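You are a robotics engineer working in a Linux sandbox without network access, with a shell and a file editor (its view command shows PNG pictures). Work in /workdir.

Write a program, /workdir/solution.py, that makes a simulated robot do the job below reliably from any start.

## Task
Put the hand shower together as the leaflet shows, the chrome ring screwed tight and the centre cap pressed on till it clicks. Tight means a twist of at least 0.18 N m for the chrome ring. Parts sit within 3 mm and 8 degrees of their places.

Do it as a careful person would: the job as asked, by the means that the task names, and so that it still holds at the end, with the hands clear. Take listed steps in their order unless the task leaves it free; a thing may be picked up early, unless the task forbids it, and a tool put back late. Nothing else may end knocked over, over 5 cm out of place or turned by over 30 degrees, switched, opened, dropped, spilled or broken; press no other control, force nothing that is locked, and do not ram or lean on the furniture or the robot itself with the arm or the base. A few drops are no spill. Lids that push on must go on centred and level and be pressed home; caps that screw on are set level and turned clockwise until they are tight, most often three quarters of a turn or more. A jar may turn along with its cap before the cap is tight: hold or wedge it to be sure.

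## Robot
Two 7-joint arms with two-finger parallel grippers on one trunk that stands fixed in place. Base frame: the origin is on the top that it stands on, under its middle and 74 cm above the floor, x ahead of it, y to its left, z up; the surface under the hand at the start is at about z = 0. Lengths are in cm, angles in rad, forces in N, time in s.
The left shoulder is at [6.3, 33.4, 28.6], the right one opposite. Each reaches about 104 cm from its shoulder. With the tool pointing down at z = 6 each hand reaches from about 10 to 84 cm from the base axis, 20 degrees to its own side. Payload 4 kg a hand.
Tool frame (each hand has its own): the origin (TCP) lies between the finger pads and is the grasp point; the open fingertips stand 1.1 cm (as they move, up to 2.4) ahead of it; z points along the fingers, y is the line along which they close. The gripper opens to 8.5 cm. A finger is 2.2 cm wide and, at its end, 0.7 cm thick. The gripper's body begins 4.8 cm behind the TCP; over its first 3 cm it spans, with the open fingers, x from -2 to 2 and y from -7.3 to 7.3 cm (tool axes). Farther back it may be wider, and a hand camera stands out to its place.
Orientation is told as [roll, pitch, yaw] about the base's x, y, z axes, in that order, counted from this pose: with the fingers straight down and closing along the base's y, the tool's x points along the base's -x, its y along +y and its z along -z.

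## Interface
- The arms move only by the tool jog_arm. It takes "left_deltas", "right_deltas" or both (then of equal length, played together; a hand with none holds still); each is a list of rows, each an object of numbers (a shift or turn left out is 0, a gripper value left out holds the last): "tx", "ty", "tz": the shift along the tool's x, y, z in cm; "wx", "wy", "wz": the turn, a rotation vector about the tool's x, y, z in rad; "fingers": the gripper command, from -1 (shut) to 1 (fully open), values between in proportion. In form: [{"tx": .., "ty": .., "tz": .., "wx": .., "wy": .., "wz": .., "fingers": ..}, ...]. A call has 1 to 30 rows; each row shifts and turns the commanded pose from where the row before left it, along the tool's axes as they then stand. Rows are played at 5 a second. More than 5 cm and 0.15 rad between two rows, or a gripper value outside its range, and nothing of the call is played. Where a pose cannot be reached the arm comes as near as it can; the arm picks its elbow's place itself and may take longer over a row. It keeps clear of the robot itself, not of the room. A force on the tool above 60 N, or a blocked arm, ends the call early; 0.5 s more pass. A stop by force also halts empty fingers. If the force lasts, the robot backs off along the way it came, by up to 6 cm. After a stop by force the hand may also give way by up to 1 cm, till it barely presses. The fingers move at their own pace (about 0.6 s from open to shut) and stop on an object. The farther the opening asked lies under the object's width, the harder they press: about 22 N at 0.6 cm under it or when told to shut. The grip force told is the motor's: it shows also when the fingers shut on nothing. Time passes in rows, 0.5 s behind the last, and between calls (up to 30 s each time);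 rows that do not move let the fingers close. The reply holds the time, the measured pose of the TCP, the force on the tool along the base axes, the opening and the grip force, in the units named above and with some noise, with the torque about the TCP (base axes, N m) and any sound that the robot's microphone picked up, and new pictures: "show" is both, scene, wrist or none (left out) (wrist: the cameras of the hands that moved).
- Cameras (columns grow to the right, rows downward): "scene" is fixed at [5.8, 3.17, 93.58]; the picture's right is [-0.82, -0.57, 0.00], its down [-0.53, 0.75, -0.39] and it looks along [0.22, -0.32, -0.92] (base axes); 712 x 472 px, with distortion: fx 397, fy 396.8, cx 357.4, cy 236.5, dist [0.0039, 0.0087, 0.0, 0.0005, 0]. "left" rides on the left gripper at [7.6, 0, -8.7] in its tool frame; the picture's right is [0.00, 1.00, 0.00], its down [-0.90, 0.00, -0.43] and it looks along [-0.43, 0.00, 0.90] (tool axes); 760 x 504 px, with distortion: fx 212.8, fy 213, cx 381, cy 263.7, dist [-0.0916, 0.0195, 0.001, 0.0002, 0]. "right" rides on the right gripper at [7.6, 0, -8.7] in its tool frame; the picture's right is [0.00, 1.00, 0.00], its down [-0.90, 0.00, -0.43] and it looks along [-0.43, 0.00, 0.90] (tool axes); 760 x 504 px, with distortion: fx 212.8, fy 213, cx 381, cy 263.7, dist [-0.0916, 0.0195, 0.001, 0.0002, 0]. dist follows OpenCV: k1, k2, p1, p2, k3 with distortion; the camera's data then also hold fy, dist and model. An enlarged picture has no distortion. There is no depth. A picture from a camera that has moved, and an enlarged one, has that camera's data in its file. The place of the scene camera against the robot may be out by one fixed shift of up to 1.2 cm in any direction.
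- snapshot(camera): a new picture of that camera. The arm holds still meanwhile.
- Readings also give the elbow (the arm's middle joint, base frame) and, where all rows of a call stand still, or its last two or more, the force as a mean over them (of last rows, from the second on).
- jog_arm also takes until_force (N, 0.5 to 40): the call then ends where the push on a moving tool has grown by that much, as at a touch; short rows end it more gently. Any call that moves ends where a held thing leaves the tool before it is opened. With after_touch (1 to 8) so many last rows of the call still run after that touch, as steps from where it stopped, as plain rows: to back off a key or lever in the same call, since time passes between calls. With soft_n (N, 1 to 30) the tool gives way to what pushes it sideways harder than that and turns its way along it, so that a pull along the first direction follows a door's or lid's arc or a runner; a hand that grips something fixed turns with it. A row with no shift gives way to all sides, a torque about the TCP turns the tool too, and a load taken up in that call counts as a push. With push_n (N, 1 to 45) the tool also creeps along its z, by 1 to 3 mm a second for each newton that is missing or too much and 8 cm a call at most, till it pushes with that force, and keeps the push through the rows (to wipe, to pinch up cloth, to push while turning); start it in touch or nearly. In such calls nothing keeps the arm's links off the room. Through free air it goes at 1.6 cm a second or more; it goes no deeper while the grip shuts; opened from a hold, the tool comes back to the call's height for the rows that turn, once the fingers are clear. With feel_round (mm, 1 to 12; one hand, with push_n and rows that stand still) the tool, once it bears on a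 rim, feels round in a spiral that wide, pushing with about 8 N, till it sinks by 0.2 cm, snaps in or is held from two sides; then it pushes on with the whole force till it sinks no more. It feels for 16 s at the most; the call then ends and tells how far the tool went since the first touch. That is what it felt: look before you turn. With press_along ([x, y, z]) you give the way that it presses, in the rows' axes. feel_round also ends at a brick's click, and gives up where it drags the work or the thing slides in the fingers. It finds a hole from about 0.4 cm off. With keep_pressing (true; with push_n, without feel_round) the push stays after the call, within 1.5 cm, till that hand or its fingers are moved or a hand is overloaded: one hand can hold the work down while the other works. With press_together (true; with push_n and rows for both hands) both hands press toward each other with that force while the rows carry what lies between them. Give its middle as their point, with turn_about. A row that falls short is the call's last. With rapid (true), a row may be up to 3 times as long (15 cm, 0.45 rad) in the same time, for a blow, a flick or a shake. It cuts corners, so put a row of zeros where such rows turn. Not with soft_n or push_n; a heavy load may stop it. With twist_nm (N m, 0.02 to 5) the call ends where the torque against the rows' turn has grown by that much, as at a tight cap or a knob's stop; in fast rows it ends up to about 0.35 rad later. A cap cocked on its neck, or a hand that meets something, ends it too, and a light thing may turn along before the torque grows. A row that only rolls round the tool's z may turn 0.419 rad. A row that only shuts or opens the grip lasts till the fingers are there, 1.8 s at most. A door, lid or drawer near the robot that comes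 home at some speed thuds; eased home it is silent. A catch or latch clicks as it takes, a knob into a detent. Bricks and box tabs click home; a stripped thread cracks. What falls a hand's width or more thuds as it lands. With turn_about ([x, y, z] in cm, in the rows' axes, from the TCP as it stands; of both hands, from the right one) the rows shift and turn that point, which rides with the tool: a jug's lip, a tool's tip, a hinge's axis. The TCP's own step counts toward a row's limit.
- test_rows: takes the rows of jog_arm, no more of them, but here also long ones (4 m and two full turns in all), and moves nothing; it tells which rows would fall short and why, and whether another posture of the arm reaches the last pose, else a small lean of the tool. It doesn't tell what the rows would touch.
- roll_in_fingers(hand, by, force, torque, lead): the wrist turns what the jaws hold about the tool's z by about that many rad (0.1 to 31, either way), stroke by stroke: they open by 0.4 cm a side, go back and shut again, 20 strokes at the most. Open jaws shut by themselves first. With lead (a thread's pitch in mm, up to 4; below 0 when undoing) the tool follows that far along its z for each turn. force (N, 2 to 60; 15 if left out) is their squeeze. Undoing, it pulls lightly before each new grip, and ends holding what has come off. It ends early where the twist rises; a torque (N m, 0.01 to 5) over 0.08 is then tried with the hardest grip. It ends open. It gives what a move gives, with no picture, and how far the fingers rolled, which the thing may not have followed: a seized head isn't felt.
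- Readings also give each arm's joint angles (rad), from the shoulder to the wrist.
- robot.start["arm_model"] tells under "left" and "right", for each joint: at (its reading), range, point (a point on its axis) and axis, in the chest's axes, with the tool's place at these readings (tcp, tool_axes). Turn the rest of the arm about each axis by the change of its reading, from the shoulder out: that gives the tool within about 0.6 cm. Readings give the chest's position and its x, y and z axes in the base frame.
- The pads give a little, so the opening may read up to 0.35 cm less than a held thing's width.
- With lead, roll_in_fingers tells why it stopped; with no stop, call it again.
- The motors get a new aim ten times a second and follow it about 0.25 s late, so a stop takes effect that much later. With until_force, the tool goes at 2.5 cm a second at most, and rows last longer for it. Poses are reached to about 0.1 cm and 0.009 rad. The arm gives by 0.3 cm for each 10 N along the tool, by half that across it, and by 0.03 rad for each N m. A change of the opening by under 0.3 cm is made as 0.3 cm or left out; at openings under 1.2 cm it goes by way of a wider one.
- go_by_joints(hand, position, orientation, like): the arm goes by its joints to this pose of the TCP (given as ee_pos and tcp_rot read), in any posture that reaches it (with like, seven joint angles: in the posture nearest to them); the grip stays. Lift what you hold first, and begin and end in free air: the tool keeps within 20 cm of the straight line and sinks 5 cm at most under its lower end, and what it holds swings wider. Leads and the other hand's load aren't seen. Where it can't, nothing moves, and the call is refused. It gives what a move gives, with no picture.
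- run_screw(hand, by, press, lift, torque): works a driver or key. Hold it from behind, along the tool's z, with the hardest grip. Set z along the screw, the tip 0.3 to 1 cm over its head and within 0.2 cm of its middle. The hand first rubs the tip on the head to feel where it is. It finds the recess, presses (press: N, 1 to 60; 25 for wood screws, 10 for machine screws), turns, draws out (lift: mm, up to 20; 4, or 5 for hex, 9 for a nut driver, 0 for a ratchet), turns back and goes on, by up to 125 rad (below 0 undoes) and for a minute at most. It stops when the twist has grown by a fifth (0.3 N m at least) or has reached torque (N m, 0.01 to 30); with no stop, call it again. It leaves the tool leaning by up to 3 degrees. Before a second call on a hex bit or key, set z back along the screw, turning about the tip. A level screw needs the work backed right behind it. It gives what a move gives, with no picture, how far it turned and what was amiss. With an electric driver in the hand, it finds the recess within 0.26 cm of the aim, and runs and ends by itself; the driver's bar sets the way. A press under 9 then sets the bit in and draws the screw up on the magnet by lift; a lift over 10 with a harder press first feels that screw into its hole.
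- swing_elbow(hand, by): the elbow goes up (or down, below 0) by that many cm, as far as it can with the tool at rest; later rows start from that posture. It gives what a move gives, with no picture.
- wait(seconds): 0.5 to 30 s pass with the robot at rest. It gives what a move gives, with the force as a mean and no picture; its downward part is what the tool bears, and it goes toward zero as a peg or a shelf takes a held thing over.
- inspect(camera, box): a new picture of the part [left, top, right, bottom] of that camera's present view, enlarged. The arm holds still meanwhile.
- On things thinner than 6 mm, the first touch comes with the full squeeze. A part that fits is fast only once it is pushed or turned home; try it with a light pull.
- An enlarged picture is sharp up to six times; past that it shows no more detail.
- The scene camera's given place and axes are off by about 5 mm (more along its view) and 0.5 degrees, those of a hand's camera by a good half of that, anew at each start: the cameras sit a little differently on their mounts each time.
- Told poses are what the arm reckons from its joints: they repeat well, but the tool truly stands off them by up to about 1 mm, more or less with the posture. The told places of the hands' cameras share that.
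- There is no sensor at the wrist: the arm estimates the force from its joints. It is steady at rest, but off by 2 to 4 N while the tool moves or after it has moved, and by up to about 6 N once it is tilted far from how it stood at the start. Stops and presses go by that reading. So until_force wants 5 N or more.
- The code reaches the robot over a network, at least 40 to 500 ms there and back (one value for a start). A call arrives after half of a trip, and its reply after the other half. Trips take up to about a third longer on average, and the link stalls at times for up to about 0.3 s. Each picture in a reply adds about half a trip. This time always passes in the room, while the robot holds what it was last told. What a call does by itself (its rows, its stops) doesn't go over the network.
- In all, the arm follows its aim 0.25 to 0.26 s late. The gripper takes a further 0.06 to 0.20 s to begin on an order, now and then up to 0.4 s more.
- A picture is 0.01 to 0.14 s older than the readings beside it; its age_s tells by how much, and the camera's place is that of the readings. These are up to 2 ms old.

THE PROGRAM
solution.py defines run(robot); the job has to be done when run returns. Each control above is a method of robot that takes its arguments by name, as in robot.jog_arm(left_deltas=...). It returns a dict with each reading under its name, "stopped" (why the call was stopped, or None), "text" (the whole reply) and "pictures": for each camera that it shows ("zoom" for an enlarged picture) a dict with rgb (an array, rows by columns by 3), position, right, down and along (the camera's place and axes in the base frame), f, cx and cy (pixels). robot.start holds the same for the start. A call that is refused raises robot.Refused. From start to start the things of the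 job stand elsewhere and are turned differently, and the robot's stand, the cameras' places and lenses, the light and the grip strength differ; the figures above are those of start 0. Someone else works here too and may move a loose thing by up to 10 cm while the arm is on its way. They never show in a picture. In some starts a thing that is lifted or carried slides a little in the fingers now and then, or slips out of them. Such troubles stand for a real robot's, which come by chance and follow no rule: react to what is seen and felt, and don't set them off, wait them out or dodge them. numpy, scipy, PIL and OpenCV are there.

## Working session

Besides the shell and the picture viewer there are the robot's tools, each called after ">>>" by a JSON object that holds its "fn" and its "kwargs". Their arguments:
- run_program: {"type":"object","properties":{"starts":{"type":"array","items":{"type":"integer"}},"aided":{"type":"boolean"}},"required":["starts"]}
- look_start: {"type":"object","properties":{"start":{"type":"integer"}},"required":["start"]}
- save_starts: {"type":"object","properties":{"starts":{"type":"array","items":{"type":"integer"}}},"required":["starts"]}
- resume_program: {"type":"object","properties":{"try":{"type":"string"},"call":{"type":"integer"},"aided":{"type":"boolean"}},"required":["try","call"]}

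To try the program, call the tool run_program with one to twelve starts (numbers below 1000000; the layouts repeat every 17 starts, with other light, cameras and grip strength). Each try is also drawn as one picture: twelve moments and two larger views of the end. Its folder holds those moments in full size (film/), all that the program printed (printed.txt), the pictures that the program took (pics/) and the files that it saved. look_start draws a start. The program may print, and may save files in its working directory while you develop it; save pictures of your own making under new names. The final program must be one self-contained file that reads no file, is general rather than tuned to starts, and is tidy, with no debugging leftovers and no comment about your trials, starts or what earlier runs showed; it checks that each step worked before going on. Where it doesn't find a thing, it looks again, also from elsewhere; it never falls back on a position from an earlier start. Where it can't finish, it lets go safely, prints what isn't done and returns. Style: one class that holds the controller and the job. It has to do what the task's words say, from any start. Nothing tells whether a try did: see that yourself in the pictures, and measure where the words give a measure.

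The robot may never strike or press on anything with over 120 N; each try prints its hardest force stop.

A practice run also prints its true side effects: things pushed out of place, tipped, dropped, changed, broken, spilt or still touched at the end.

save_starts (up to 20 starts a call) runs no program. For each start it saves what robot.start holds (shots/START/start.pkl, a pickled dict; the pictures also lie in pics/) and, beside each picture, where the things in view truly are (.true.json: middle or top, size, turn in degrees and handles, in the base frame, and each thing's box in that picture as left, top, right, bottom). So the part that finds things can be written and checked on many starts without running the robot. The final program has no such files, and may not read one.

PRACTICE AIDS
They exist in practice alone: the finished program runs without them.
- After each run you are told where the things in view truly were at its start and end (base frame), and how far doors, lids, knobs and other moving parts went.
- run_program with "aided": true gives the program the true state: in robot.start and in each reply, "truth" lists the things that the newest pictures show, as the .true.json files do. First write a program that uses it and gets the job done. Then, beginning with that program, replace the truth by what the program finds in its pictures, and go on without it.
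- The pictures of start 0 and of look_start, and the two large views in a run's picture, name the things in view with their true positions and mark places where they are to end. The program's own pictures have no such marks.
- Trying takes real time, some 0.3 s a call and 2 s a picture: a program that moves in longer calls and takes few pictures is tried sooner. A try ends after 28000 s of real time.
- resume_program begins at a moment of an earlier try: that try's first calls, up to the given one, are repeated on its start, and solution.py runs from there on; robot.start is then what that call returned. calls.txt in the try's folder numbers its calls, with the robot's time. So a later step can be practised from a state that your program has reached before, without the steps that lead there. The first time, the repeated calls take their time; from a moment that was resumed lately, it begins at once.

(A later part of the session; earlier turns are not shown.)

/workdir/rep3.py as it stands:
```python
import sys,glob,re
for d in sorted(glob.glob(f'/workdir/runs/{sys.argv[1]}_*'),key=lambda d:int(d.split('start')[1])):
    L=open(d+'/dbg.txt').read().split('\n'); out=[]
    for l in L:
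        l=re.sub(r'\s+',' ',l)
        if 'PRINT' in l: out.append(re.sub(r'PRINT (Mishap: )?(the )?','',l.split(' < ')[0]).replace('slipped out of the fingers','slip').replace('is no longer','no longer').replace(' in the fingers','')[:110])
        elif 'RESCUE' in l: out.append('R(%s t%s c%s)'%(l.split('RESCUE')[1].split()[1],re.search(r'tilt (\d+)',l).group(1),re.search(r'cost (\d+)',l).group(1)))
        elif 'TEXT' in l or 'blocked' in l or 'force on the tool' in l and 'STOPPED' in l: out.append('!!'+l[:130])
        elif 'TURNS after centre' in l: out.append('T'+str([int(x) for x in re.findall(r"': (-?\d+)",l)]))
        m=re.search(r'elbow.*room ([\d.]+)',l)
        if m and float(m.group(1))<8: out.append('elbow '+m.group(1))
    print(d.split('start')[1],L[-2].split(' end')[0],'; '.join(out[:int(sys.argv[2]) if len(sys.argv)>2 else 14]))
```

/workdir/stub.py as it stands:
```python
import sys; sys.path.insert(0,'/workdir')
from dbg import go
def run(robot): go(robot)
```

```bash
cd /workdir && sed -n 840,1220p main.py
```

```text
            cost += 0.03 * length((poses - self.aim[hand])[:, :3]) + 0.5 * abs(poses[:, 3] - self.aim[hand][3])
            cost += sum(20 * np.exp(-length(eyes - view.position) / 8) for view in unlike)
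            cost += self.random.random(len(poses))
            choices.append((cost.min(), hand, poses[cost.argmin()]))
        cost, hand, pose = min(choices, key=lambda choice: choice[0])
        if slant and cost > 80:
            raise RuntimeError('there is no room for a close look')
        self.travel(hand, pose)
        if self.state[hand + '_width'] < OPEN - 0.5:
            self.set_fingers(hand, OPEN)
        return hand

    def survey_spots(self):
        return [spot for spot in SURVEY_SPOTS if np.append(spot, 0) @ unit(self.wall[1]) < self.wall[0] - 12]

    def find(self, names, near=()):
        """Looks for parts that lie flat, around the spots `near`, then all over the table, twice."""
        before = {name: self.place.pop(name) for name in names if name in self.place}
        try:
            for least, spot in [(least, spot) for least in (0.74, 0.6) for spot in (*near, *self.survey_spots())]:
                missing = [name for name in names if name not in self.place]
                if missing:
                    self.scan(self.overlook(spot), missing, least)
            if not all(name in self.place for name in names):
                raise RuntimeError('not found: ' + ', '.join(name for name in names if name not in self.place))
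        finally:
            self.place = {**before, **self.place}

    def find_handle(self):
        self.find([HANDLE], [self.place.get(HANDLE, self.trail)])

    def seek(self, name, near):
        """Looks for a lost part around the spots `near`, then all over the table.
        Returns its centre and its axis, however it lies, and close views of it."""
        part, fits, examined = PARTS[name], [], []
        for spot in (*near, *self.survey_spots()):
            wide = self.shoot(self.overlook(spot), CLEAR_VIEW)
            for guess in self.candidates(wide, part, 0.22, fallen=True):
                middle, views = np.array([*guess[:2], 2.5]), []
                with suppress(RuntimeError):
                    while len(views) < 3 and all(length(middle - other) > 1 for other in examined):
                        views.append(self.close_up(self.overlook(middle, 22, 0.45, views), middle, 7))
                examined.append(middle)
                for _ in range(3 * (len(views) > 1)):
                    fits.append((*self.pose_in_space(views, part, guess[:3], wide.position), views))
                    if fits[-1][0] > part.sure:
                        return fits[-1][1:]
        level = [fit for fit in fits if fit[0] > 0.7 * part.sure and abs(fit[2][2]) > 0.97
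                 and all(length(fit[1][:2] - place[:2]) > 1.5 for place in self.place.values())]
        if not level:
            raise RuntimeError(f'not found: {name}')
        return max(level, key=lambda fit: fit[0])[1:]

    def map_room(self, views):
        """Finds the leaflet and the wall, both as pale against the wooden table."""
        cell, reach, levels = 0.5, 110, (0, 3, 6, 9, 12)
        maps = []
        for view in views:
            masks = self.colours(view)
            image = np.float32(np.dstack([masks['white'], masks['wood'], ~masks['wood']]))
            maps.append([self.from_above(view, image, np.array([0, 0, z]), reach, cell, cv2.BORDER_CONSTANT)[0]
                         for z in levels])
        maps = np.array(maps)

        def contrast(level, pale, wood, layer=0):
            a, b = (np.rint((np.clip(p[..., :2], -reach, reach) + reach) / cell).astype(int) for p in (pale, wood))
            both = maps[:, level, a[..., 0], a[..., 1], layer] * maps[:, level, b[..., 0], b[..., 1], 1]
            return both.sum(0).mean(-1)

        def leaflet_score(poses, gap):
            foot, back, side = poses[:, None] * [1, 1, 0], unit(poses[:, 2:]), unit(poses[:, 2:] + np.pi / 2)
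            bottom = foot + np.linspace(-1, 1, 14)[:, None] * (LEAFLET_HALF_WIDTH - gap) * side
            score = 4 * contrast(0, bottom + gap * back, bottom - gap * back)
            outward = np.array([[1], [-1]]) * side
            for level, z in list(enumerate(levels))[1:]:
                edge = foot + z / np.tan(LEAFLET_SLOPE) * back + LEAFLET_HALF_WIDTH * outward
                score += contrast(level, edge - gap * outward, edge + gap * outward)
            return score / 8

        poses = grid(np.arange(20, 80, 2.0), np.arange(-50, 51, 2.0), np.arange(-2.1, 2.11, 0.1))
        best = poses[leaflet_score(poses, 2.5).argmax()]
        poses = best + grid(np.arange(-3, 3.1, 0.3), np.arange(-3, 3.1, 0.3), np.arange(-0.12, 0.121, 0.02))
        score = leaflet_score(poses, 1.5) + leaflet_score(poses, 0.6)
        x, y, away = poses[score.argmax()]
        self.leaflet = np.array([x, y, 0]), away

        walls = grid(np.arange(30, 110, 0.5), away + np.arange(-0.2, 0.21, 0.01))
        back, side = unit(walls[:, 1:]), unit(walls[:, 1:] + np.pi / 2)
        behind = walls[:, 0] - back[:, 0] @ self.leaflet[0] - LEAFLET_HALF_WIDTH * abs(np.sin(walls[:, 1] - away))
        room = walls[:, 0] - np.max([back[:, 0] @ shoulder for shoulder in self.shoulder.values()], 0)
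        possible = (behind > LEAFLET_DEPTH - 1) & (behind < LEAFLET_DEPTH + 12) & (room > 10)
        line = walls[:, :1, None] * back + np.arange(-100, 101, 2.0)[:, None] * side
        edge = sum(contrast(0, line + gap * back, line - gap * back, 2) for gap in (0.5, 1.5, 4)) / 3
        self.wall = walls[(2 * possible + edge - 0.001 * behind - 0.002 * np.minimum(room, 20)).argmax()]
        return score.max()

    def survey(self):
        """Finds the leaflet, the wall and all parts."""
        for hand in SIDE:  # the fingers may begin astride the leaflet's top edge
            if self.aim[hand][2] < LEAFLET_HEIGHT + 6:
                self.lift(hand, LEAFLET_HEIGHT + 7 - self.aim[hand][2])
        views = [self.view(picture) for picture in self.robot.start['pictures'].values()]
        for spot in SURVEY_SPOTS:
            if self.map_room(views) > 2.7:
                break
            hand = self.overlook(spot)
            views.append(self.view(self.robot.snapshot(camera=hand)['pictures'][hand]))
        self.find(SEARCH_ORDER)
        self.rack = [self.place[name][:2] for name in (SEAL, PLATE) if self.place[name][2] > RACK_TOP]

    def calibrate(self, hand):
        """Finds how the hand's camera truly sits, from pictures of one large part from several sides."""
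        def stations(name):
            back, height, turn = np.array([(*stand, turn) for turn in np.arange(-2.4, 2.5, 0.6)
                                           for stand in ((0, 4), (7.6, 9), (3, 18))]).T
            heading = bearing(self.place[name][:3] - self.shoulder[hand]) + turn
            poses = np.column_stack([self.place[name][:3] - back[:, None] * unit(heading), heading, 0 * heading])
            poses[:, 2] = np.maximum(poses[:, 2] + height, 5.5)
            free = (self.clearance(hand, poses, OPEN) > 1).reshape(-1, 3).all(1)
            poses = poses.reshape(-1, 3, 5)[free]
            return poses[np.linspace(0, len(poses) - 1, 3).astype(int)] if len(poses) else poses

        targets = {name: stations(name) for name in (DISC, CHAMBER, PLATE)}
        name = max(targets, key=lambda name: np.ptp(targets[name][..., 3]) if len(targets[name]) else -1)
        poses = [pose for index, group in enumerate(targets[name]) for pose in group[::1 if index % 2 else -1]]
        self.camera_error[hand], views = np.zeros(6), []
        for pose in poses:
            self.travel(hand, pose)
            views.append(self.close_up(hand, self.place[name], 3.8))
        self.lift(hand, 3)

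        def misfit(values):
            points = [self.unproject(self.corrected(view, values), pixel, place[2]) for view, pixel in sightings]
            return np.append((np.array(points)[:, :2] - values[6:]) / 0.03, values[:6] / ([0.3] * 3 + [0.005] * 3))

        place, error = self.place[name].copy(), np.zeros(6)
        for spare in (len(views) // 2, 1):
            seen = [self.measure(self.corrected(view, error), PARTS[name], place, 1.4) for view in views]
            sightings = [(view, self.project(self.corrected(view, error), spot[:3]))
                         for view, spot in zip(views, seen) if spot is not None]
            if len(sightings) < max(len(views) - spare, 3):
                break
            fit = least_squares(misfit, np.append(error, place[:2]))
            error, place[:2] = fit.x[:6], fit.x[6:]
            if spare == 1 and abs(fit.fun).max() < 5:
                self.camera_error[hand], self.place[name] = error, place
                return
        self.find([name], [place])
        raise RuntimeError(f'the pictures of the {hand} camera do not agree')

    # ------------------------------------------------------- choosing how to hold

    @staticmethod
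    def grips(name, along=(7.5, 9.5, 11.5), leans=np.arange(-3, 6) * 0.15):
        """All ways to take a part; the handle is taken that far along its shaft."""
        part = PARTS[name]
        headings = {HANDLE: np.arange(2) * np.pi, WHEEL: (np.arange(8) + 0.5) * np.pi / 4}
        offsets = {HANDLE: along, SEAL: (-2.6, 2.6)}
        heading, lean, offset = grid(headings.get(name, np.arange(24) * np.pi / 12), leans,
                                     offsets.get(name, [0])).T
        cos, sin = np.cos(lean), np.sin(lean)
        ahead = offset * np.cos(heading) * (name == HANDLE) - sin
        up = part.height - part.bite - 1.1 * abs(sin)
        return np.column_stack([ahead * cos + up * sin, offset * (name == SEAL),
                                ahead * sin - up * cos + fingertip(part.width), heading, lean])

    @staticmethod
    def seats(name, handle):
        """The places on the head where a part may end."""
        part = PARTS[name]
        x, y, _ = handle[:3] + (name == STRAINER) * HOLE_OFFSET * unit(handle[3])
        return grid([x], [y], [part.seat + part.height], handle[3] + np.arange(0, 2 * np.pi - 0.01, part.period))

    def looking_down(self, hand, poses, head):
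        """The poses raised and shifted so that the camera is right over the head."""
        poses = raised(poses, HOVER)
        poses[..., :2] = (head[:3] - tool_axes(poses) @ self.mount[hand][0])[..., :2]
        return poses

    def effort(self, hand, name, poses, head=None, width=None):
        """How awkward each of the poses is for taking or leaving a part; with `head`, the poses are over it."""
        shape, poses = poses.shape[:-1], self.unwound(hand, poses.reshape(-1, 5))
        needed = [poses, raised(poses, HOVER)] + ([] if head is None else [self.looking_down(hand, poses, head)])
        skip = (name,) if head is None else (name, HANDLE)
        opening = min((width or PARTS[name].width) + FINGER_PLAY, OPEN)
        cost = risk(np.min([self.clearance(hand, each, opening, skip) for each in needed], 0))
        cost += 0.2 * abs(poses[:, 3] - bearing(poses[:, :3] - self.shoulder[hand]))
        if head is not None:
            cost += 200 * (abs(poses[:, 4]) > 0.16) + 200 * (name == STRAINER) * abs(np.sin(poses[:, 3] - head[3]))
        return cost.reshape(shape)

    def cheapest(self, name, poses, awkward, grips, goals, head=None, width=None):
        """The best way to take a part at one of the poses and leave it at one of the goals, in the grip that goes
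        with that pose: its cost, the hand, the index of the pose, and the goal."""
        choices, way = [], 0.02 * length((goals[:, :2] - poses[:, :2].mean(0)))[:, None]
        for hand in SIDE:
            cost = self.effort(hand, name, poses, None, width) + awkward
            cost += 0.02 * length((poses - self.aim[hand])[:, :3])
            best = np.argsort(cost + 200 * (head is not None) * (abs(grips[:, 4]) > 0.16))[:24]
            cost = cost[best] + self.effort(hand, name, holding(goals[:, None], grips[best]), head, width) + way
            goal, index = np.unravel_index(cost.argmin(), cost.shape)
            choices.append((cost.min(), hand, best[index], goals[goal]))
        return min(choices, key=lambda choice: choice[0])

    def plan(self, name, goals, head=None):
        """The cost, hand, grip and goal of the best way to bring a part that lies flat to one of the goals."""
        grips = self.grips(name)
        awkward = (20 if name in (SEAL, PLATE) else 10) * abs(grips[:, 4]) + 2 * (grips[:, 4] != 0)
        awkward += (name == HANDLE) * (length(grips[:, :3]) - 7.5) / 2
        cost, hand, index, goal = self.cheapest(name, holding(self.place[name], grips), awkward, grips, goals, head)
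        return cost, hand, grips[index], goal

    def rescue_plan(self, name, centre, axis, resolve):
        """The cost, hand, pose, opening, grip and goal of the best way to take a part that lies askew and lay it on
        the table. It is best taken across a level diameter, a seal ring that does not stand on edge by its wall.
        The change of lean between taking and leaving turns its top up, or as far that way as the hand can lean,
        unless that costs more than `resolve` for want of room.
        A small part has to stick out of the fingers far enough to be stood on the table, or it falls over.
        A thin part may lie on one of the same width, which the fingers must not reach."""
        part, by_wall, small = PARTS[name], name == SEAL and axis[2] > 0.35, PARTS[name].radius < 1
        heading, lean, side, ahead, sign = grid(
            bearing(axis) + np.arange(24) * np.pi / 12, np.arange(-4, 7) * 0.15, (-2.7, 2.7) if by_wall else [0],
            (-0.9, -0.5, 0, 0.5) if small else [0], (1, -1) if name in REVERSIBLE and not by_wall else [1]).T
        closing, axis = unit(heading + np.pi / 2), sign[:, None] * axis
        share = (closing * axis).sum(1)
        along = abs(share).clip(0, 1) * (not by_wall)
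        widths = np.sqrt(1 - along ** 2) * (2 * part.radius if name == SEAL and not by_wall else part.width)
        widths += along * part.height
        spots = centre + side[:, None] * normalised(closing - 0.999 * share[:, None] * axis)
        poses = np.column_stack([spots, heading, lean])
        axes, tip = tool_axes(poses), fingertip(widths)
        ahead = ahead if small else -np.clip(1.8 * np.sin(lean), -0.7, 0.7)
        floor = centre[2] - extent(part, axis[0, 2]) + 0.1 if name in (DISC, PLATE) and centre[2] > 1 else 0
        lowest = np.maximum(np.maximum(spots[:, 2] - 0.5, 0.03) + 1.1 * abs(np.sin(lean)), floor)
        depth = (lowest - spots[:, 2] + ahead * np.sin(lean)) / -np.cos(lean)
        poses[:, :3] -= ahead[:, None] * axes[..., 0] + (tip - depth)[:, None] * axes[..., 2]
        line = (spots - poses[:, :3])[:, None] + np.linspace(-0.4, 0.4, 9)[:, None] * part.height * axis[:, None]
        line = line @ axes
        touched = ((abs(line[..., 0]) < 1.05) & (line[..., 2] < tip[:, None] - 0.08)).mean(1)

        tilt = (wrap(np.arctan2((unit(heading) * axis).sum(1), axis[:, 2]) - 1) + 1) * (along < 0.7) * (not by_wall)
        ends = np.column_stack([np.zeros((len(lean), 4)), np.clip(lean + tilt, -0.7, 1.2 if small else 1.4)])
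        up = tool_axes(ends)[:, 2]
        was_up = (axes @ up[..., None])[..., 0]
        level = (was_up * axis).sum(1).clip(-1, 1)
        under = extent(part, level) - ((centre - poses[:, :3]) * was_up).sum(1)
        heights = np.max([under, 10 * ends[:, 4] - 9.6, 1.1 * abs(up[:, 0]) + tip * abs(up[:, 2])], 0)
        ends[:, :3] = (part.height - heights - 0.2)[:, None] * up

        awkward = 2 * (spots[:, 2].max() - spots[:, 2]) + 150 * along * np.sqrt(1 - along ** 2)
        awkward += 12 * lean ** 2 + 4 * ends[:, 4] ** 2 + 5 * self.random.random(len(lean))
        awkward += 1000 * small * (touched < 0.4)
        askew = (40 + 80 * small) * np.maximum(np.arccos(level) - 0.1, 0) * (not by_wall)
        askew += 25 * small * (heights - under)
        awkward += np.minimum(askew - askew[awkward < 100].min(), resolve)
        goals = self.free_places(name, 22)
        goals = goals[length(goals[:, :2] - centre[:2]) > 7][:150]  # what it lies on now may not be known
        cost, hand, index, goal = self.cheapest(name, poses, awkward, ends, goals, width=widths.max())
        return cost - awkward[index], hand, self.unwound(hand, poses[index]), widths[index], ends[index], goal

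    def screw_plan(self, handle):
        """The cost, the turning hand, its first and last pose in a stroke, and the other hand's grip on the shaft."""
        choices, grips = [], self.grips(HANDLE, (11, 13.5, 16))
        upright = next(grip for grip in self.grips(RING) if not grip[3:].any())
        for hand, holder in OTHER.items():
            turns = bearing(handle[:3] - self.shoulder[hand]) + np.linspace(2.7, -2.7, 19)
            sweep = holding(grid(handle[:1], handle[1:2], [PARTS[RING].seat + PARTS[RING].height], turns), upright)
            holds = self.body(holder, self.unwound(holder, holding(handle, grips)), 3)
            room = np.min([np.minimum(self.apart(self.body(hand, poses, 7.4), holds),
                                      self.clearance(hand, poses, 7.4, (HANDLE, RING))[:, None])
                           for poses in (sweep, raised(sweep, HOVER))], 0)
            hold_cost = self.effort(holder, HANDLE, holding(handle, grips)) + 2 * abs(grips[:, 4])
            for count in (4, 7, 10):
                cost = risk(np.array([room[first:first + count + 1].min(0) for first in range(19 - count)]) - 0.5)
                cost += hold_cost + 10 / count
                first, grip = np.unravel_index(cost.argmin(), cost.shape)
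                choices.append((cost.min(), hand, sweep[[first, first + count]], grips[grip]))
        return min(choices, key=lambda choice: choice[0])

    def work_cost(self, handle):
        """How awkward the job is with the handle at this place."""
        grips = self.grips(STRAINER)
        poses = holding(self.seats(STRAINER, handle)[:, None], grips[~grips[:, 3:].any(1)])
        return self.screw_plan(handle)[0] + min(self.effort(hand, STRAINER, poses, handle).min() for hand in SIDE)

    def free_places(self, name, count):
        """Places on the table that are clear of everything and in easy reach of both arms, best first."""
        turns = np.arange(12) * np.pi / 6
        places = grid(np.arange(20, 58, 4), np.arange(-24, 25, 4), [PARTS[name].height],
                      turns if name == HANDLE else [0])
        outlines = np.array([self.outline(name, place) for place in places])
        others = self.obstacles([HANDLE] if name == HANDLE else [])
        free = (length(outlines[:, :, None, :2] - others[:, :2]) - others[:, 2] - outlines[..., 2:3]).min((1, 2))
        free = np.minimum(free, self.room_distance(outlines[..., :3] * [1, 1, 0] + [0, 0, 8]).min(1) - 5)
        reach = np.array([length(places[:, :2] - shoulder[:2]) for shoulder in self.shoulder.values()])
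        near = self.place.get(name, self.trail)[:2]
        cost = risk(free / 2 - 1) + (((reach - 47) / 15) ** 4).sum(0) + 0.02 * length(places[:, :2] - near)
        best = places[np.argsort(cost)[:count]]
        return best if name == HANDLE else np.array([place + [0, 0, 0, turn] for place in best for turn in turns])

    # ---------------------------------------------------------------- handling

    def sight(self, hand, name, place):
        """The place of a part that should lie right under the hand."""
        part = PARTS[name]
        view = self.close_up(hand, place, part.radius + 1.6)
        seen = self.measure(view, part, self.on_or_off_rack(view, part, place, 1.4), 1.4, 0.6)
        if seen is None or abs(seen[3] - place[3]) > 0.25:
            raise RuntimeError(f'the {name} is no longer where it was seen')
        return seen

    def grasp(self, hand, name, grip, expected, play):
        """Shuts the fingers, which have to stop at the expected width, give or take the play."""
        width = self.set_fingers(hand, expected - 0.6)
        if abs(width - expected) > play:
            raise RuntimeError(f'the fingers missed the {name}')
        self.held[hand] = SimpleNamespace(name=name, width=width, grip=grip.copy(), balls=[])
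        return self.held[hand]

    def take(self, hand, name, grip):
        """Goes to a part, looks at it on the way down and shuts the fingers on it."""
        part = PARTS[name]
        pose = self.unwound(hand, holding(self.place[name], grip))
        self.travel(hand, raised(pose, HOVER), [pose])
        self.set_fingers(hand, part.width + FINGER_PLAY * (1 + (name == HANDLE)))
        place = self.trail = self.place.pop(name)
        if name != HANDLE:
            place = self.sight(hand, name, place)
            pose = self.unwound(hand, holding(place, grip))
        self.move(hand, raised(pose, HOVER), raised(pose, part.height - part.bite + 0.6))
        if name != HANDLE:
            view = self.close_up(hand, place, part.radius + 0.6)
            if self.match(view, self.tones(view), part, place[:3], 0.4)[1] < 0.45:
                raise RuntimeError(f'the {name} is no longer under the fingers')
        if self.lower(hand, pose[2] + 0.1, 0.3) > pose[2] + 0.4:
            self.stuck[hand].append(pose)
            raise RuntimeError(f'the fingers met something on the way down to the {name}')
        self.settle(hand, pose, 0.06)
        load = self.grasp(hand, name, grip, part.width, 0.3)
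        position, axes = self.measured(hand)
        load.grip[[0, 2]] = ((place[:3] - position) @ axes)[[0, 2]]
        self.place[name] = place

    def pick_up(self, hand, name, grip):
        """Takes a part and lifts it; from now on it counts as part of the hand."""
        self.take(hand, name, grip)
        load, pose = self.held[hand], self.aim[hand]
        for x, y, radius, _ in self.outline(name):
            middle = np.array([x, y, self.place[name][2] - PARTS[name].height + radius / 2])
            centres = (middle + radius / 2 * unit(np.arange(6) * np.pi / 3) - pose[:3]) @ tool_axes(pose)
            load.balls += [(*centre, radius / 2) for centre in centres]
        del self.place[name]
        self.lift(hand, CARRY)

    def check_load(self, hand):
        """Notices a part that has left the fingers, and keeps track of where it was last held."""
        load = self.held[hand]
        if load:
            self.trail = self.aim[hand]
            if self.state[hand + '_width'] < load.width - 0.3 or 'left the tool' in (self.state['stopped'] or ''):
                self.held[hand] = None
                raise RuntimeError(f'the {load.name} slipped out of the fingers')

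    def release(self, hand):
        load, self.held[hand] = self.held[hand], None
        self.set_fingers(hand, max(load.width + 0.7 + 2 * (load.name == HANDLE), 1.25))
        self.back_off(hand)

    def set_down(self, hand, goal):
        """Carries the load to a place on the table and lets go of it when it touches."""
        load = self.held[hand]
        pose = self.unwound(hand, holding(goal, load.grip))
        self.travel(hand, raised(pose, CARRY + abs(pose[4])), [raised(pose, HOVER), pose])
        self.lower(hand, pose[2] - 0.3)
        self.release(hand)

    def rescue(self, name, centre, axis, resolve):
        """Takes a part that lies askew, lifts it clear and lays it on a free spot."""
        part, self.trail = PARTS[name], centre
        cost, hand, pose, width, grip, goal = self.rescue_plan(name, centre, axis, resolve)
        if cost > 300:
```

```bash
cd /workdir && sed -n 1220,1583p main.py
```

```text
        if cost > 300:
            raise RuntimeError(f'there is no room to take the {name}')
        size = np.hypot(part.radius, part.height / 2)
        self.travel(hand, raised(pose, HOVER), [pose])
        self.set_fingers(hand, width + FINGER_PLAY)
        self.move(hand, raised(pose, size + 1))
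        if self.lower(hand, pose[2], 0.3) > pose[2] + 0.4:
            self.stuck[hand].append(pose)
        load = self.grasp(hand, name, grip, width, 0.7 if name == SEAL and width > 1 else 0.35)
        load.balls = [(*(centre - pose[:3]) @ tool_axes(pose), size)]
        on_head = length(centre[:2] - self.place[HANDLE][:2]) < size + 1
        self.lift(hand, max(CARRY, on_head * (POST_TOP + size + 0.5 - centre[2])))
        self.set_down(hand, goal)

    def check_handle_under(self, name, centre):
        """A part that lies as high as its seat, but elsewhere, may ride on a handle that has been moved."""
        def off_seat():
            return length(centre[:2] - self.seats(name, self.place[HANDLE])[0, :2]) > 0.45

        if off_seat():
            if name == STRAINER:
                self.find_handle()
            else:
                self.note_handle(centre)
            if not off_seat():
                raise RuntimeError('the handle has been moved')

    def recover(self, name):
        """Seeks a lost part, and lays it down anew till it lies level and top up."""
        part, near = PARTS[name], [self.trail]
        for resolve in (30, 45, 60, 60, 60):
            centre, axis, views = self.seek(name, near)
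            axis = self.top_end(views, part, centre, axis)
            if abs(axis[2]) < 0.22 and abs(centre[2] - part.radius) < 0.25:
                axis = unit(bearing(axis))
            if axis[2] > 0 and part.radius * length(axis[:2]) < (0.45 if part.vanes else 0.25):
                if abs(centre[2] - part.height / 2 - part.seat) < 0.35:
                    self.check_handle_under(name, centre)
                over_rack = any(length(centre[:2] - spot) < 6 for spot in self.rack)
                height = part.height + RACK_TOP * (name in (SEAL, PLATE) and centre[2] > 0.8 and over_rack)
                place = self.lies_flat(views, part, np.array([*centre[:2], height, 0]), 0.6)
                if place is not None and abs(centre[2] + part.height / 2 - height) < 0.4:
                    self.place[name] = place
                    return
            self.rescue(name, centre, axis, resolve)
            near = [self.trail, centre]
        raise RuntimeError(f'the {name} does not come to lie flat')

    def locate_head(self, hand):
        """Measures the head from right above. Tells whether it is still there; if not, the handle is sought."""
        known = self.place[HANDLE]
        head = np.array([*known[:2], self.top.height, known[3]])
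        view = self.close_up(hand, head, 3.9)
        head = hole = self.measure(view, self.top, head, 1.2)
        if head is not None and WHEEL not in self.done:
            part, height = (PARTS[STRAINER], 4.0) if STRAINER in self.done else (HOLE, head[2])
            hole = self.measure(view, part, np.array([*self.seats(STRAINER, head)[0, :2], height, 0]), 0.45)
            if hole is not None:
                known[3] += wrap(bearing(hole - head) - known[3])
        if hole is None:
            self.find_handle()
            return False
        known[:2] = head[:2]
        return True

    def handiest(self, name, poses, hands):
        """The one of the hands that does best at the head, and the index of its best pose there."""
        head = self.place[HANDLE]
        cost = np.array([self.effort(hand, name, poses, head) + 0.03 * length(head[:3] - self.aim[hand][:3])
                         + 0.3 * abs(self.unwound(hand, poses)[:, 3] - self.aim[hand][3]) for hand in hands])
        if cost.min() > 60:
            raise RuntimeError('the head is out of reach')
        which, index = np.unravel_index(cost.argmin(), cost.shape)
        return hands[which], index

    def over_head(self, height):
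        """The handiest hand for the head, and its upright pose there with the TCP at that height."""
        poses = grid(*self.place[HANDLE][:2, None], [height], np.arange(24) * np.pi / 12, [0])
        hand, index = self.handiest(CAP, poses, list(SIDE))
        return hand, self.unwound(hand, poses[index])

    def approach_head(self, hand):
        """Carries the load to the head and measures that. Returns the seat for the load."""
        load = self.held[hand]
        for _ in range(3):
            poses = holding(self.seats(load.name, self.place[HANDLE]), load.grip)
            index = self.handiest(load.name, poses, [hand])[1]
            pose = self.unwound(hand, poses[index])
            self.travel(hand, self.looking_down(hand, pose, self.place[HANDLE]), [raised(pose, HOVER), pose])
            if self.locate_head(hand):
                return self.seats(load.name, self.place[HANDLE])[index]
            if self.handle_lies_badly():
                raise RuntimeError('the handle has been moved to an awkward place')
        raise RuntimeError('the head cannot be made out')

    def measure_load(self, hand):
        """Looks how the part sits in the fingers now."""
        load, (position, axes) = self.held[hand], self.measured(hand)
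        expected = np.append(position + axes @ load.grip[:3], bearing(axes[:, 0]) - load.grip[3])
        view = self.close_up(hand, expected, PARTS[load.name].radius + 0.8)
        seen = self.measure(view, PARTS[load.name], expected, 0.7, 0.58 if load.name == SEAL else 0.45)
        if seen is None or length((seen - expected)[:2]) > 0.35:
            raise RuntimeError(f'the {load.name} has shifted in the fingers')
        load.grip[:3] = (seen[:3] - view.tool[0]) @ view.tool[1]
        if abs(expected[3] - seen[3]) < 0.3:
            load.grip[3] += expected[3] - seen[3]

    def line_up(self, hand, seat):
        """Looks at the load once more and brings it to just over where it meets the head, in steps that take out
        what the arm's slack leaves over. Returns the pose that has the load on its seat."""
        load = self.held[hand]
        part, pose = PARTS[load.name], self.unwound(hand, holding(seat, load.grip))
        self.move(hand, raised(pose, HOVER), raised(pose, max(part.entry + 2.2, POST_TOP + 0.6) - part.seat))
        self.measure_load(hand)
        pose = self.unwound(hand, holding(seat, load.grip))
        for height, share in ((1.6, 0.75), (1.1, 0.45), (0.6, 0.3), (0.2, 0)):
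            self.move(hand, raised(pose, part.entry + height - part.seat))
            miss = (pose[:3] - self.measured(hand)[0]) * [1, 1, 0]
            self.commanded[hand] = self.commanded[hand][0] - share * miss, self.commanded[hand][1]
        return pose

    def wriggle(self, hand, seat, to, sway=0.0):
        """Lowers the load to that height over its seat, twisting it to and fro and circling by the sway.
        Returns the height reached."""
        grip, share = self.held[hand].grip, np.arange(1, 25) / 24
        level, places = holding(seat, grip)[2], np.tile(seat, (24, 1))
        places[:, :3] += sway * np.sin(np.pi * share)[:, None] * unit(6 * np.pi * share)
        places[:, 2] += to + (1 - share) * (self.aim[hand][2] - level - to)
        places[:, 3] += 0.14 * np.tile([1, 2, 1, 0, -1, -2, -1, 0], 3)
        self.follow(hand, self.unwound(hand, holding(places, grip)), until_force=10)
        return self.measured(hand)[0][2] - level

    def thread(self, hand):
        """Works the load onto the post, on which it jams easily, and most of the way down.
        Returns the pose that has the load on its seat."""
        name = self.held[hand].name
        top = PARTS[name].entry - PARTS[name].seat
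        for _ in range(4):
            seat = self.approach_head(hand)
            pose, high = self.line_up(hand, seat), top
            for depth, sway in ((0.6, 0.15), (0.8, 0.22)):
                if high > top - 0.4:
                    high = self.wriggle(hand, seat, top - depth, sway)
            if high <= top - 0.4:
                break
            self.back_off(hand)
        else:
            raise RuntimeError(f'the {name} does not go onto the post')
        for _ in range(4):
            if high > 1.4:
                high = self.wriggle(hand, seat, 1.2)
        self.move(hand, raised(pose, high))
        return pose

    def put_on(self, hand):
        """Brings the load onto its seat and lets go of it there. A part that has caught on the post or on the thread
        is let go of even if it stops early, as it would take the handle along."""
        name = self.held[hand].name
        pose = self.thread(hand) if name in ON_POST else self.line_up(hand, self.approach_head(hand))
        pose[2] += SEAL_DROP * (name == SEAL)
        high = self.lower(hand, pose[2] - 0.4 * (name != SEAL)) - pose[2]
        for feel in ({}, {'feel_round': 1.5}, {'feel_round': 3})[:1 if name in ON_POST else 3]:
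            if high > (0.45 if feel else 0.2) and name != SEAL:
                self.press(hand, [{}] * 10, push_n=8, press_along=list(-tool_axes(pose)[2]), **feel)
                high = self.aim[hand][2] - pose[2]
        if high > (2.0 if name == RING else 0.5) and name not in ON_POST:
            raise RuntimeError(f'the {name} stops {high:.1f} cm above its seat')
        self.release(hand)

    def seen_on_seat(self, name, askew=0.13):
        """Looks whether a part lies on its seat: from above and, where its height may be wrong, also from aside."""
        part, head = PARTS[name], self.place[HANDLE]
        goal, views = self.seats(name, head)[0], []
        hand, pose = self.over_head(max(goal[2] - 1.5, 4.5))
        stands = [raised(pose, HOVER)] * (name not in (SEAL, STRAINER)) + [self.looking_down(hand, pose, head)]
        for stand in stands:
            self.travel(hand, stand)
            views.append(self.close_up(hand, goal, part.radius + 1))
        if name == DISC:  # the strainer fills its side hole
            part = describe(name, part.radius, part.height, part.colour, part.rims[:1])
        seen = self.lies_flat(views, part, goal, 0.5)
        if seen is None or name in (CHAMBER, PLATE) and abs(seen[3] - goal[3]) > askew:
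            return False
        if name == SEAL:  # dark all round, and close to the white neck
            circle = unit(np.arange(48) * np.pi / 24)
            rings = seen[:3] + np.array([2.3 * circle + [0, 0, 0.7], 2.72 * circle])
            neck, seal = self.sample(views[0], self.tones(views[0]).mean(-1), rings)
            if np.median(neck - seal) < 1.35 or np.mean(neck < np.median(neck) - 0.5) > 0.15:
                return False
        if name != STRAINER:
            head[:2] = seen[:2]
        return True

    def seated(self, name):
        """Whether a part is on its seat. The seal ring, which may hang on the neck, is also pressed down."""
        seen = self.seen_on_seat(name)
        return seen if name != SEAL else self.press_seal() and (seen or self.seen_on_seat(name))

    def press_seal(self):
        """Goes down with a fingertip on each side of the neck. Tells whether they get as low as the seal ring lies."""
        hand, pose = self.over_head(SEAL_TOP + fingertip(5.35))
        self.travel(hand, raised(pose, HOVER))
        self.set_fingers(hand, 5.35)
        self.lower(hand, pose[2] + 1.4, 0.5)
        if not self.state['stopped']:
            self.settle(hand, raised(pose, 1.4))
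            self.lower(hand, pose[2] - 0.1)
        high = self.measured(hand)[0][2] - pose[2]
        self.lift(hand, HOVER - high)
        return high < 0.25

    def press_cap(self):
        """Presses on the cap with shut fingers, harder and harder, till it clicks."""
        hand, pose = self.over_head(PARTS[CAP].seat + PARTS[CAP].height + fingertip(0))
        self.travel(hand, raised(pose, 3))
        self.set_fingers(hand, 0)
        self.settle(hand, raised(pose, 0.8), 0.08)
        self.lower(hand, pose[2] - 0.4)
        for force in (15, 25, 35, 45, 45):
            if not self.clicked:
                self.press(hand, [{}] * 8, push_n=force)
        self.back_off(hand)
        if not self.clicked:
            raise RuntimeError(f'the {CAP} did not click')

    def screw_ring(self):
        """One hand holds the shaft; the other turns the ring clockwise, stroke by stroke, till it is tight."""
        self.find_handle()
        _, hand, (first, last), hold = self.screw_plan(self.place[HANDLE])
        self.take(OTHER[hand], HANDLE, hold)
        self.travel(hand, raised(first, HOVER))
        self.set_fingers(hand, 7.4)
        ring = np.array([*first[:2], self.top.height, 0])
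        ring = self.measure(self.close_up(hand, ring, 4.2), self.top, ring, 1.4)
        if ring is None:
            raise RuntimeError(f'the {RING} cannot be made out')
        first[:2] = last[:2] = self.place[HANDLE][:2] = ring[:2]
        self.move(hand, raised(first, HOVER), raised(first, 2.5))
        self.lower(hand, first[2], 0.3)
        turned, sunk, stops = 0, 0, 0
        while stops < 2 and turned < 25:
            self.settle(hand, raised(first, -sunk), 0.06)
            self.set_fingers(hand, PARTS[RING].width - 0.8)
            start = self.measured(hand)[0][2]
            rows = [{'wz': 0.05}] * 8 if stops else [{'wz': 0.15}] * int((first[3] - last[3]) / 0.15)
            self.aim[hand] = (first + last) / 2
            stopped = self.press(hand, rows, push_n=6, twist_nm=TIGHT_NM)['stopped']
            turned, sunk = turned + first[3] - self.aim[hand][3], sunk + start - self.aim[hand][2]
            stops = stops + 1 if 'torque' in (stopped or '') else 0
            self.set_fingers(hand, 6.9)
        self.back_off(hand)
        self.release(OTHER[hand])
        if stops < 2:
            raise RuntimeError(f'the {RING} does not get tight')
        self.top.height -= THREAD_SINK

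    # ----------------------------------------------------------------- the job

    def shift(self, hand, name, grip, goal):
        self.pick_up(hand, name, grip)
        self.set_down(hand, goal)
        self.place[name] = goal.copy()

    def handle_lies_badly(self):
        """Whether the handle is still bare, and lost or lying where the job cannot be done well."""
        return not self.done and (HANDLE not in self.place or self.work_cost(self.place[HANDLE]) > self.bearable_cost)

    def arrange_handle(self):
        """Moves the handle to a better place, if there is one."""
        self.find_handle()
        goals = self.free_places(HANDLE, 60)
        costs = np.array([self.work_cost(goal) for goal in goals])
        detour, hand, grip, goal = self.plan(HANDLE, goals[costs < costs.min() + 1.5])
        if costs.min() + detour / 4 + 3 < self.work_cost(self.place[HANDLE]):
            self.shift(hand, HANDLE, grip, goal)
        self.bearable_cost = max(self.work_cost(self.place[HANDLE]) + 5, 8)

    def check_last_part(self):
        """A mishap may have pulled off the part that was put on last; then that step counts as not done."""
        if self.done and self.done[-1] not in (SEAL, RING) and not self.seen_on_seat(self.done[-1], askew=np.pi):
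            lost = self.done.pop()
            self.top = head_with(self.done)
            raise RuntimeError(f'the {lost} is no longer on its seat')

    def bring(self, name):
        """Picks a part up and puts it on, by way of a handier spot on the table where that is needed."""
        if name not in self.place:
            self.recover(name)
            self.check_last_part()
        if self.handle_lies_badly():
            self.arrange_handle()
        cost, hand, grip, _ = self.plan(name, self.seats(name, self.place[HANDLE]), self.place[HANDLE])
        if cost > 12:
            detour, helper, first_grip, spot = self.plan(name, self.free_places(name, 5))
            if detour + 6 < cost:
                self.shift(helper, name, first_grip, spot)
                cost, hand, grip, _ = self.plan(name, self.seats(name, self.place[HANDLE]), self.place[HANDLE])
        if cost > 100:
            raise RuntimeError(f'there is no room to take the {name}')
        self.pick_up(hand, name, grip)
        self.put_on(hand)

    def fit_next(self):
        """Puts the next part on, unless it came down on its seat in a mishap. Returns its name."""
        name = STEPS[len(self.done)]
        if name in self.place or self.handle_lies_badly() or not self.seated(name):
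            self.bring(name)
            if not self.seated(name):
                raise RuntimeError(f'the {name} is not on its seat')
        if name == CAP:
            self.press_cap()
        self.top = head_with([*self.done, name])
        return name

    def free_hands(self):
        """Gets both hands empty and off the work. A part that is carried is laid on the table."""
        for hand in SIDE:
            load, width = self.held[hand], self.state[hand + '_width']
            if load and (load.name in self.place or width < load.width - 0.3):
                self.held[hand] = None
            if not self.held[hand]:
                self.set_fingers(hand, max(width + 1, 1.25))
            if self.aim[hand][2] < 12:
                self.back_off(hand)
        for hand, load in self.held.items():
            if load:
                goals = self.free_places(load.name, 10)
                self.set_down(hand, goals[self.effort(hand, load.name, holding(goals, load.grip)).argmin()])

    def insist(self, step, *arguments):
        """Does a step. After a mishap it frees the hands and begins the step again."""
        for attempt in range(ATTEMPTS):
            try:
                if attempt:
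                    self.free_hands()
                return step(*arguments)
            except Exception as mishap:  # a failed check, a refused call, or a picture or plan that makes no sense
                print(f'Mishap: {mishap}.')
        raise RuntimeError('too many mishaps in one step')

    def assemble(self):
        self.insist(self.survey)
        for hand in SIDE:
            self.insist(self.calibrate, hand)
        for _ in range(2 * len(STEPS)):
            name = self.insist(self.fit_next)
            if name == RING:
                self.insist(self.screw_ring)
            self.done.append(name)
            if name == STEPS[-1]:
                return
        raise RuntimeError('parts keep coming off')

    def run(self):
        try:
            self.assemble()
        except RuntimeError as reason:
            print(f'Giving up: {reason}. Not done: {", ".join(STEPS[len(self.done):])}.')
        with suppress(RuntimeError):
            self.insist(self.free_hands)


def run(robot):
    ShowerAssembly(robot).run()
```

```bash
cd /workdir && cp main.py main_v15.py && cp stub.py solution.py && cat dbg.py | head -80
```

```text
import sys,pickle,traceback,numpy as np,cv2
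sys.path.insert(0,'/workdir')
import main
from main import *
np.set_printoptions(precision=2,suppress=True,linewidth=200)
OUT=None; ELB=[]; CUR=[]
def print(*a):
    global OUT
    OUT=OUT or open('dbg.txt','w'); OUT.write(' '.join(map(str,a))+'\n'); OUT.flush()
def mp(*a):
    e=sys.exc_info()[1]
    if CUR: CUR.append(0); pickle.dump({k:v for k,v in vars(CUR[0]).items() if k not in('robot','log','state','fit') and not callable(v)}|{'start0':CUR[0].robot.start,'state':{k:v for k,v in CUR[0].state.items() if k!='pictures'}},open(f'mishap{len(CUR)-1}.pkl','wb'))
    print('PRINT',*a,'' if e is None else ' < '.join(f'{f.name}:{f.lineno}' for f in traceback.extract_tb(e.__traceback__)[::-1] if 'main' in f.filename))
    if 'Giving' in a[0] or 'CRASH' in a[0]: __import__('builtins').print(*[str(x)[:110] for x in a])
main.print=mp
class Spy:
    def __init__(s,robot): s._r=robot; s.T={}; s.n=0; s.start=robot.start; s.Refused=robot.Refused; s.t=0; s.note(robot.start); s.pics=0
    def note(s,r):
        for t in r.get('truth',None) or []: s.T[t['name']]=dict(t,at=s.n)
        s.t=r.get('time',s.t)
    def __getattr__(s,k):
        f=getattr(s._r,k)
        def g(**kw):
            r=f(**kw); s.n+=1; s.note(r); s.pics+=len(r.get('pictures') or {})
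            if r.get('heard'): print(f'   [{s.n}] HEARD',r['heard'])
            if r.get('stopped') and 'as much as was asked' not in r['stopped']: print(f'   [{s.n}] STOPPED',r['stopped'][:170])
            return r
        return g
class Dbg(ShowerAssembly):
    def __init__(s,robot):
        super().__init__(Spy(robot)); s.log=[]
    def tr(s,name):
        t=s.robot.T.get('shower handle' if name in(HANDLE,'side hole') else name)
        if t is None: return None
        c=np.array(t['centre'],float); a=np.radians(t['yaw'])
        if name in(HANDLE,'side hole'): return np.array([*(c-(8.05+1.35*(name!=HANDLE))*unit(a))[:2],3,a+np.pi]),t
        return np.array([*c[:2],t['foot_top_z'][1]-.2*(name==SEAL),a+np.pi*(name==DISC)]),t
    def cmp(s,name,p):
        q=s.tr(name)
        if q is None or p is None: return ''
        d=p-q[0]; d[3]=np.degrees(wrap(d[3],2*np.pi if name==HANDLE else PARTS[name].period)) if name==HANDLE or name in PARTS and PARTS[name].marks else 0
        return f'err {d} tilt {q[1]["tilt"]}'+(' (old)' if q[1]['at']<s.robot.n else '')
    def say(s,*a): print(f'[{s.robot.n} t{s.robot.t:.0f}]',*a)
    def shoot(s,hand,box):
        v=super().shoot(hand,box); v.n=s.robot.n; v.hand=hand
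        s.log.append(dict(vars(v),rgb=cv2.imencode('.jpg',v.rgb,[1,97])[1],T=dict(s.robot.T),calls=[],by=sys._getframe(2).f_code.co_name+'/'+sys._getframe(1).f_code.co_name)); return v
    def match(s,*a):
        r=super().match(*a); s.scores.append(round(float(r[1]),2)); return r
    scores=[]
    def measure(s,view,part,guess,search,*a,**k):
        by=sys._getframe(1).f_code.co_name; name=part.name
        p=super().measure(view,part,guess,search,*a,**k)
        if by!='measure':
            s.log[-1]['calls'].append((by,part,guess.copy(),search,a,p))
            if by!='calibrate' and not (by=='scan' and p is None and max(s.scores)<.5) or p is None and by!='scan': s.say('  ',by,name,s.scores,p,'moved %.2f'%length((p-guess)[:2]) if p is not None else guess,s.cmp(name,p))
            s.scores=[]
        return p
    def calibrate(s,hand):
        super().calibrate(hand); x=s.camera_error[hand]; s.say('calibrated',hand,x[:3],x[3:6]*1000)
    def truth(s,name):
        t=s.robot.T.get(name); return t and f"true {t['centre']} tilt {t['tilt']} foot {t['foot_top_z'][0]}"+(' (old)' if t['at']<s.robot.n else '')
    def pose_in_space(s,views,part,guess,eye):
        r=super().pose_in_space(views,part,guess,eye); s.say('  POSE',part.name,'%.2f'%r[0],r[1],r[2],'guess',guess,s.truth(part.name)); return r
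    def rescue_plan(s,name,centre,axis,*a):
        r=super().rescue_plan(name,centre,axis,*a); s.say('RESCUE',name,centre,'tilt %.0f'%np.degrees(np.arccos(axis[2])),s.truth(name),'cost %.0f'%r[0],r[1],r[2][2:],'w %.1f end %.2f'%(r[3],r[4][4]),r[5][:2]); return r
    def recover(s,name):
        super().recover(name); s.say('RECOVERED',name,s.place[name],s.truth(name))
    def grasp(s,hand,name,*a):
        try: return super().grasp(hand,name,*a)
        finally: s.t_grip=s.robot.t; s.say('  grasp width',s.state[hand+'_width'])
    def seen_on_seat(s,name,**k):
        r=super().seen_on_seat(name,**k); s.say('  seat',name,r,'' if r else 'NOTSEATED',s.truth(name)); return r
    def find(s,names,near=()):
        s.say('find',list(names)); super().find(names,near)
        for n in names: s.say('  found',n,s.place[n],s.cmp(n,s.place[n]))
    def overlook(s,spot,*a):
        h=super().overlook(spot,*a); s.say(' overlook',spot,h,s.aim[h]); return h
    def jog(s,hand,rows,**o):
        r=super().jog(hand,rows,**o)
        if s.leaflet is not None:
```

>>> {"fn": "run_program", "kwargs": {"starts": [163,135,146], "aided": true}}

```text
start 163: the program ran to its end; ended at 613 s after 416 calls; force stops 0; side effects: none; picture: runs/070_start163/film.png
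truly, at the start (base frame, cm): shower handle middle [27.8, -27.2, 3.4], turned 158.0 degrees; seal ring middle [17.7, 19.0, 1.3], turned -47.0 degrees; inlet strainer middle [8.4, 3.0, 0.8], turned 144.0 degrees; diverter disc middle [19.6, 2.7, 0.5], turned 115.0 degrees; pulse wheel middle [44.1, -2.0, 0.5], turned -90.0 degrees; spray chamber middle [31.8, -6.7, 0.7], turned 10.0 degrees; nozzle plate middle [23.3, 13.4, 1.4], turned -45.0 degrees; chrome ring middle [55.8, -16.7, 1.8], turned 27.0 degrees; centre cap middle [50.7, -31.1, 0.6], turned 29.0 degrees; leaflet middle [56.0, 15.5, 13.3], turned -47.0 degrees
truly, at the end (base frame, cm): shower handle middle [28.4, -27.7, 3.4], turned 160.0 degrees; seal ring middle [36.0, -30.5, 2.2], turned 116.0 degrees; diverter disc middle [36.0, -30.5, 3.5], turned 160.0 degrees; pulse wheel middle [36.0, -30.5, 4.5], turned -109.0 degrees; spray chamber middle [36.0, -30.4, 4.7], turned -21.0 degrees; nozzle plate middle [35.9, -30.5, 5.5], turned -23.0 degrees; chrome ring middle [36.0, -30.5, 4.2], turned 39.0 degrees; centre cap middle [36.0, -30.5, 6.5], turned -30.0 degrees; leaflet middle [56.0, 15.5, 13.3], turned -47.0 degrees

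start 135: the program ran to its end; ended at 679 s after 425 calls; force stops 0; side effects: none; picture: runs/070_start135/film.png
truly, at the start (base frame, cm): shower handle middle [16.3, -30.7, 3.4], turned 89.0 degrees; seal ring middle [31.0, 1.0, 1.3], turned -90.0 degrees; inlet strainer middle [24.1, -29.0, 0.8], turned -119.0 degrees; diverter disc middle [12.2, -12.6, 0.5], turned -130.0 degrees; pulse wheel middle [42.9, -1.7, 0.5], turned 5.0 degrees; spray chamber middle [32.9, -21.4, 0.7], turned -163.0 degrees; nozzle plate middle [29.9, -6.9, 1.4], turned -95.0 degrees; chrome ring middle [23.5, -51.0, 1.8], turned -32.0 degrees; centre cap middle [27.0, -24.9, 0.6], turned -13.0 degrees; leaflet middle [52.5, -28.7, 13.3], turned -99.0 degrees
truly, at the end (base frame, cm): shower handle middle [43.7, 12.1, 3.4], turned -29.0 degrees; seal ring middle [36.7, 16.0, 2.2], turned -87.0 degrees; inlet strainer middle [35.5, 16.7, 3.1], turned -27.0 degrees; diverter disc middle [36.7, 16.0, 3.5], turned -29.0 degrees; pulse wheel middle [36.7, 16.0, 4.5], turned 15.0 degrees; spray chamber middle [36.7, 16.0, 4.7], turned 150.0 degrees; nozzle plate middle [36.7, 16.0, 5.5], turned -30.0 degrees; chrome ring middle [36.7, 16.1, 4.2], turned -41.0 degrees; centre cap middle [36.7, 16.1, 6.5], turned -13.0 degrees; leaflet middle [52.5, -28.7, 13.3], turned -99.0 degrees

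start 146: the program ran to its end; ended at 786 s after 513 calls; force stops 0; side effects: none; picture: runs/070_start146/film.png
truly, at the start (base frame, cm): shower handle middle [27.8, -27.2, 3.4], turned 158.0 degrees; seal ring middle [17.7, 19.0, 1.3], turned -47.0 degrees; inlet strainer middle [8.4, 3.0, 0.8], turned 144.0 degrees; diverter disc middle [19.6, 2.7, 0.5], turned 115.0 degrees; pulse wheel middle [44.1, -2.0, 0.5], turned -90.0 degrees; spray chamber middle [31.8, -6.7, 0.7], turned 10.0 degrees; nozzle plate middle [23.3, 13.4, 1.4], turned -45.0 degrees; chrome ring middle [55.8, -16.7, 1.8], turned 27.0 degrees; centre cap middle [50.7, -31.1, 0.6], turned 29.0 degrees; leaflet middle [56.0, 15.5, 13.3], turned -47.0 degrees
truly, at the end (base frame, cm): shower handle middle [29.2, -27.5, 3.4], turned 160.0 degrees; seal ring middle [36.9, -30.2, 2.2], turned 26.0 degrees; diverter disc middle [36.8, -30.2, 3.5], turned 158.0 degrees; pulse wheel middle [36.8, -30.2, 4.5], turned -138.0 degrees; spray chamber middle [36.8, -30.2, 4.7], turned -22.0 degrees; nozzle plate middle [36.8, -30.2, 5.5], turned -21.0 degrees; chrome ring middle [36.8, -30.2, 4.2], turned 42.0 degrees; centre cap middle [36.8, -30.2, 6.5], turned -33.0 degrees; leaflet middle [56.0, 15.5, 13.3], turned -47.0 degrees
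```

```bash
cd /workdir && python3 rep3.py 070 2>&1 | tail -30; cp main.py solution.py; cmp main.py solution.py && echo same
```

```text
135 [425 t679] T[0, -1, -1, -1]
146 [513 t786] pictures of the left camera do not agree. calibrate:988; pulse wheel is not on its seat. fit_next:1528; T[-2, 17, -2, -1]
163 [416 t613] T[0, 1, -1, -3]
same
```

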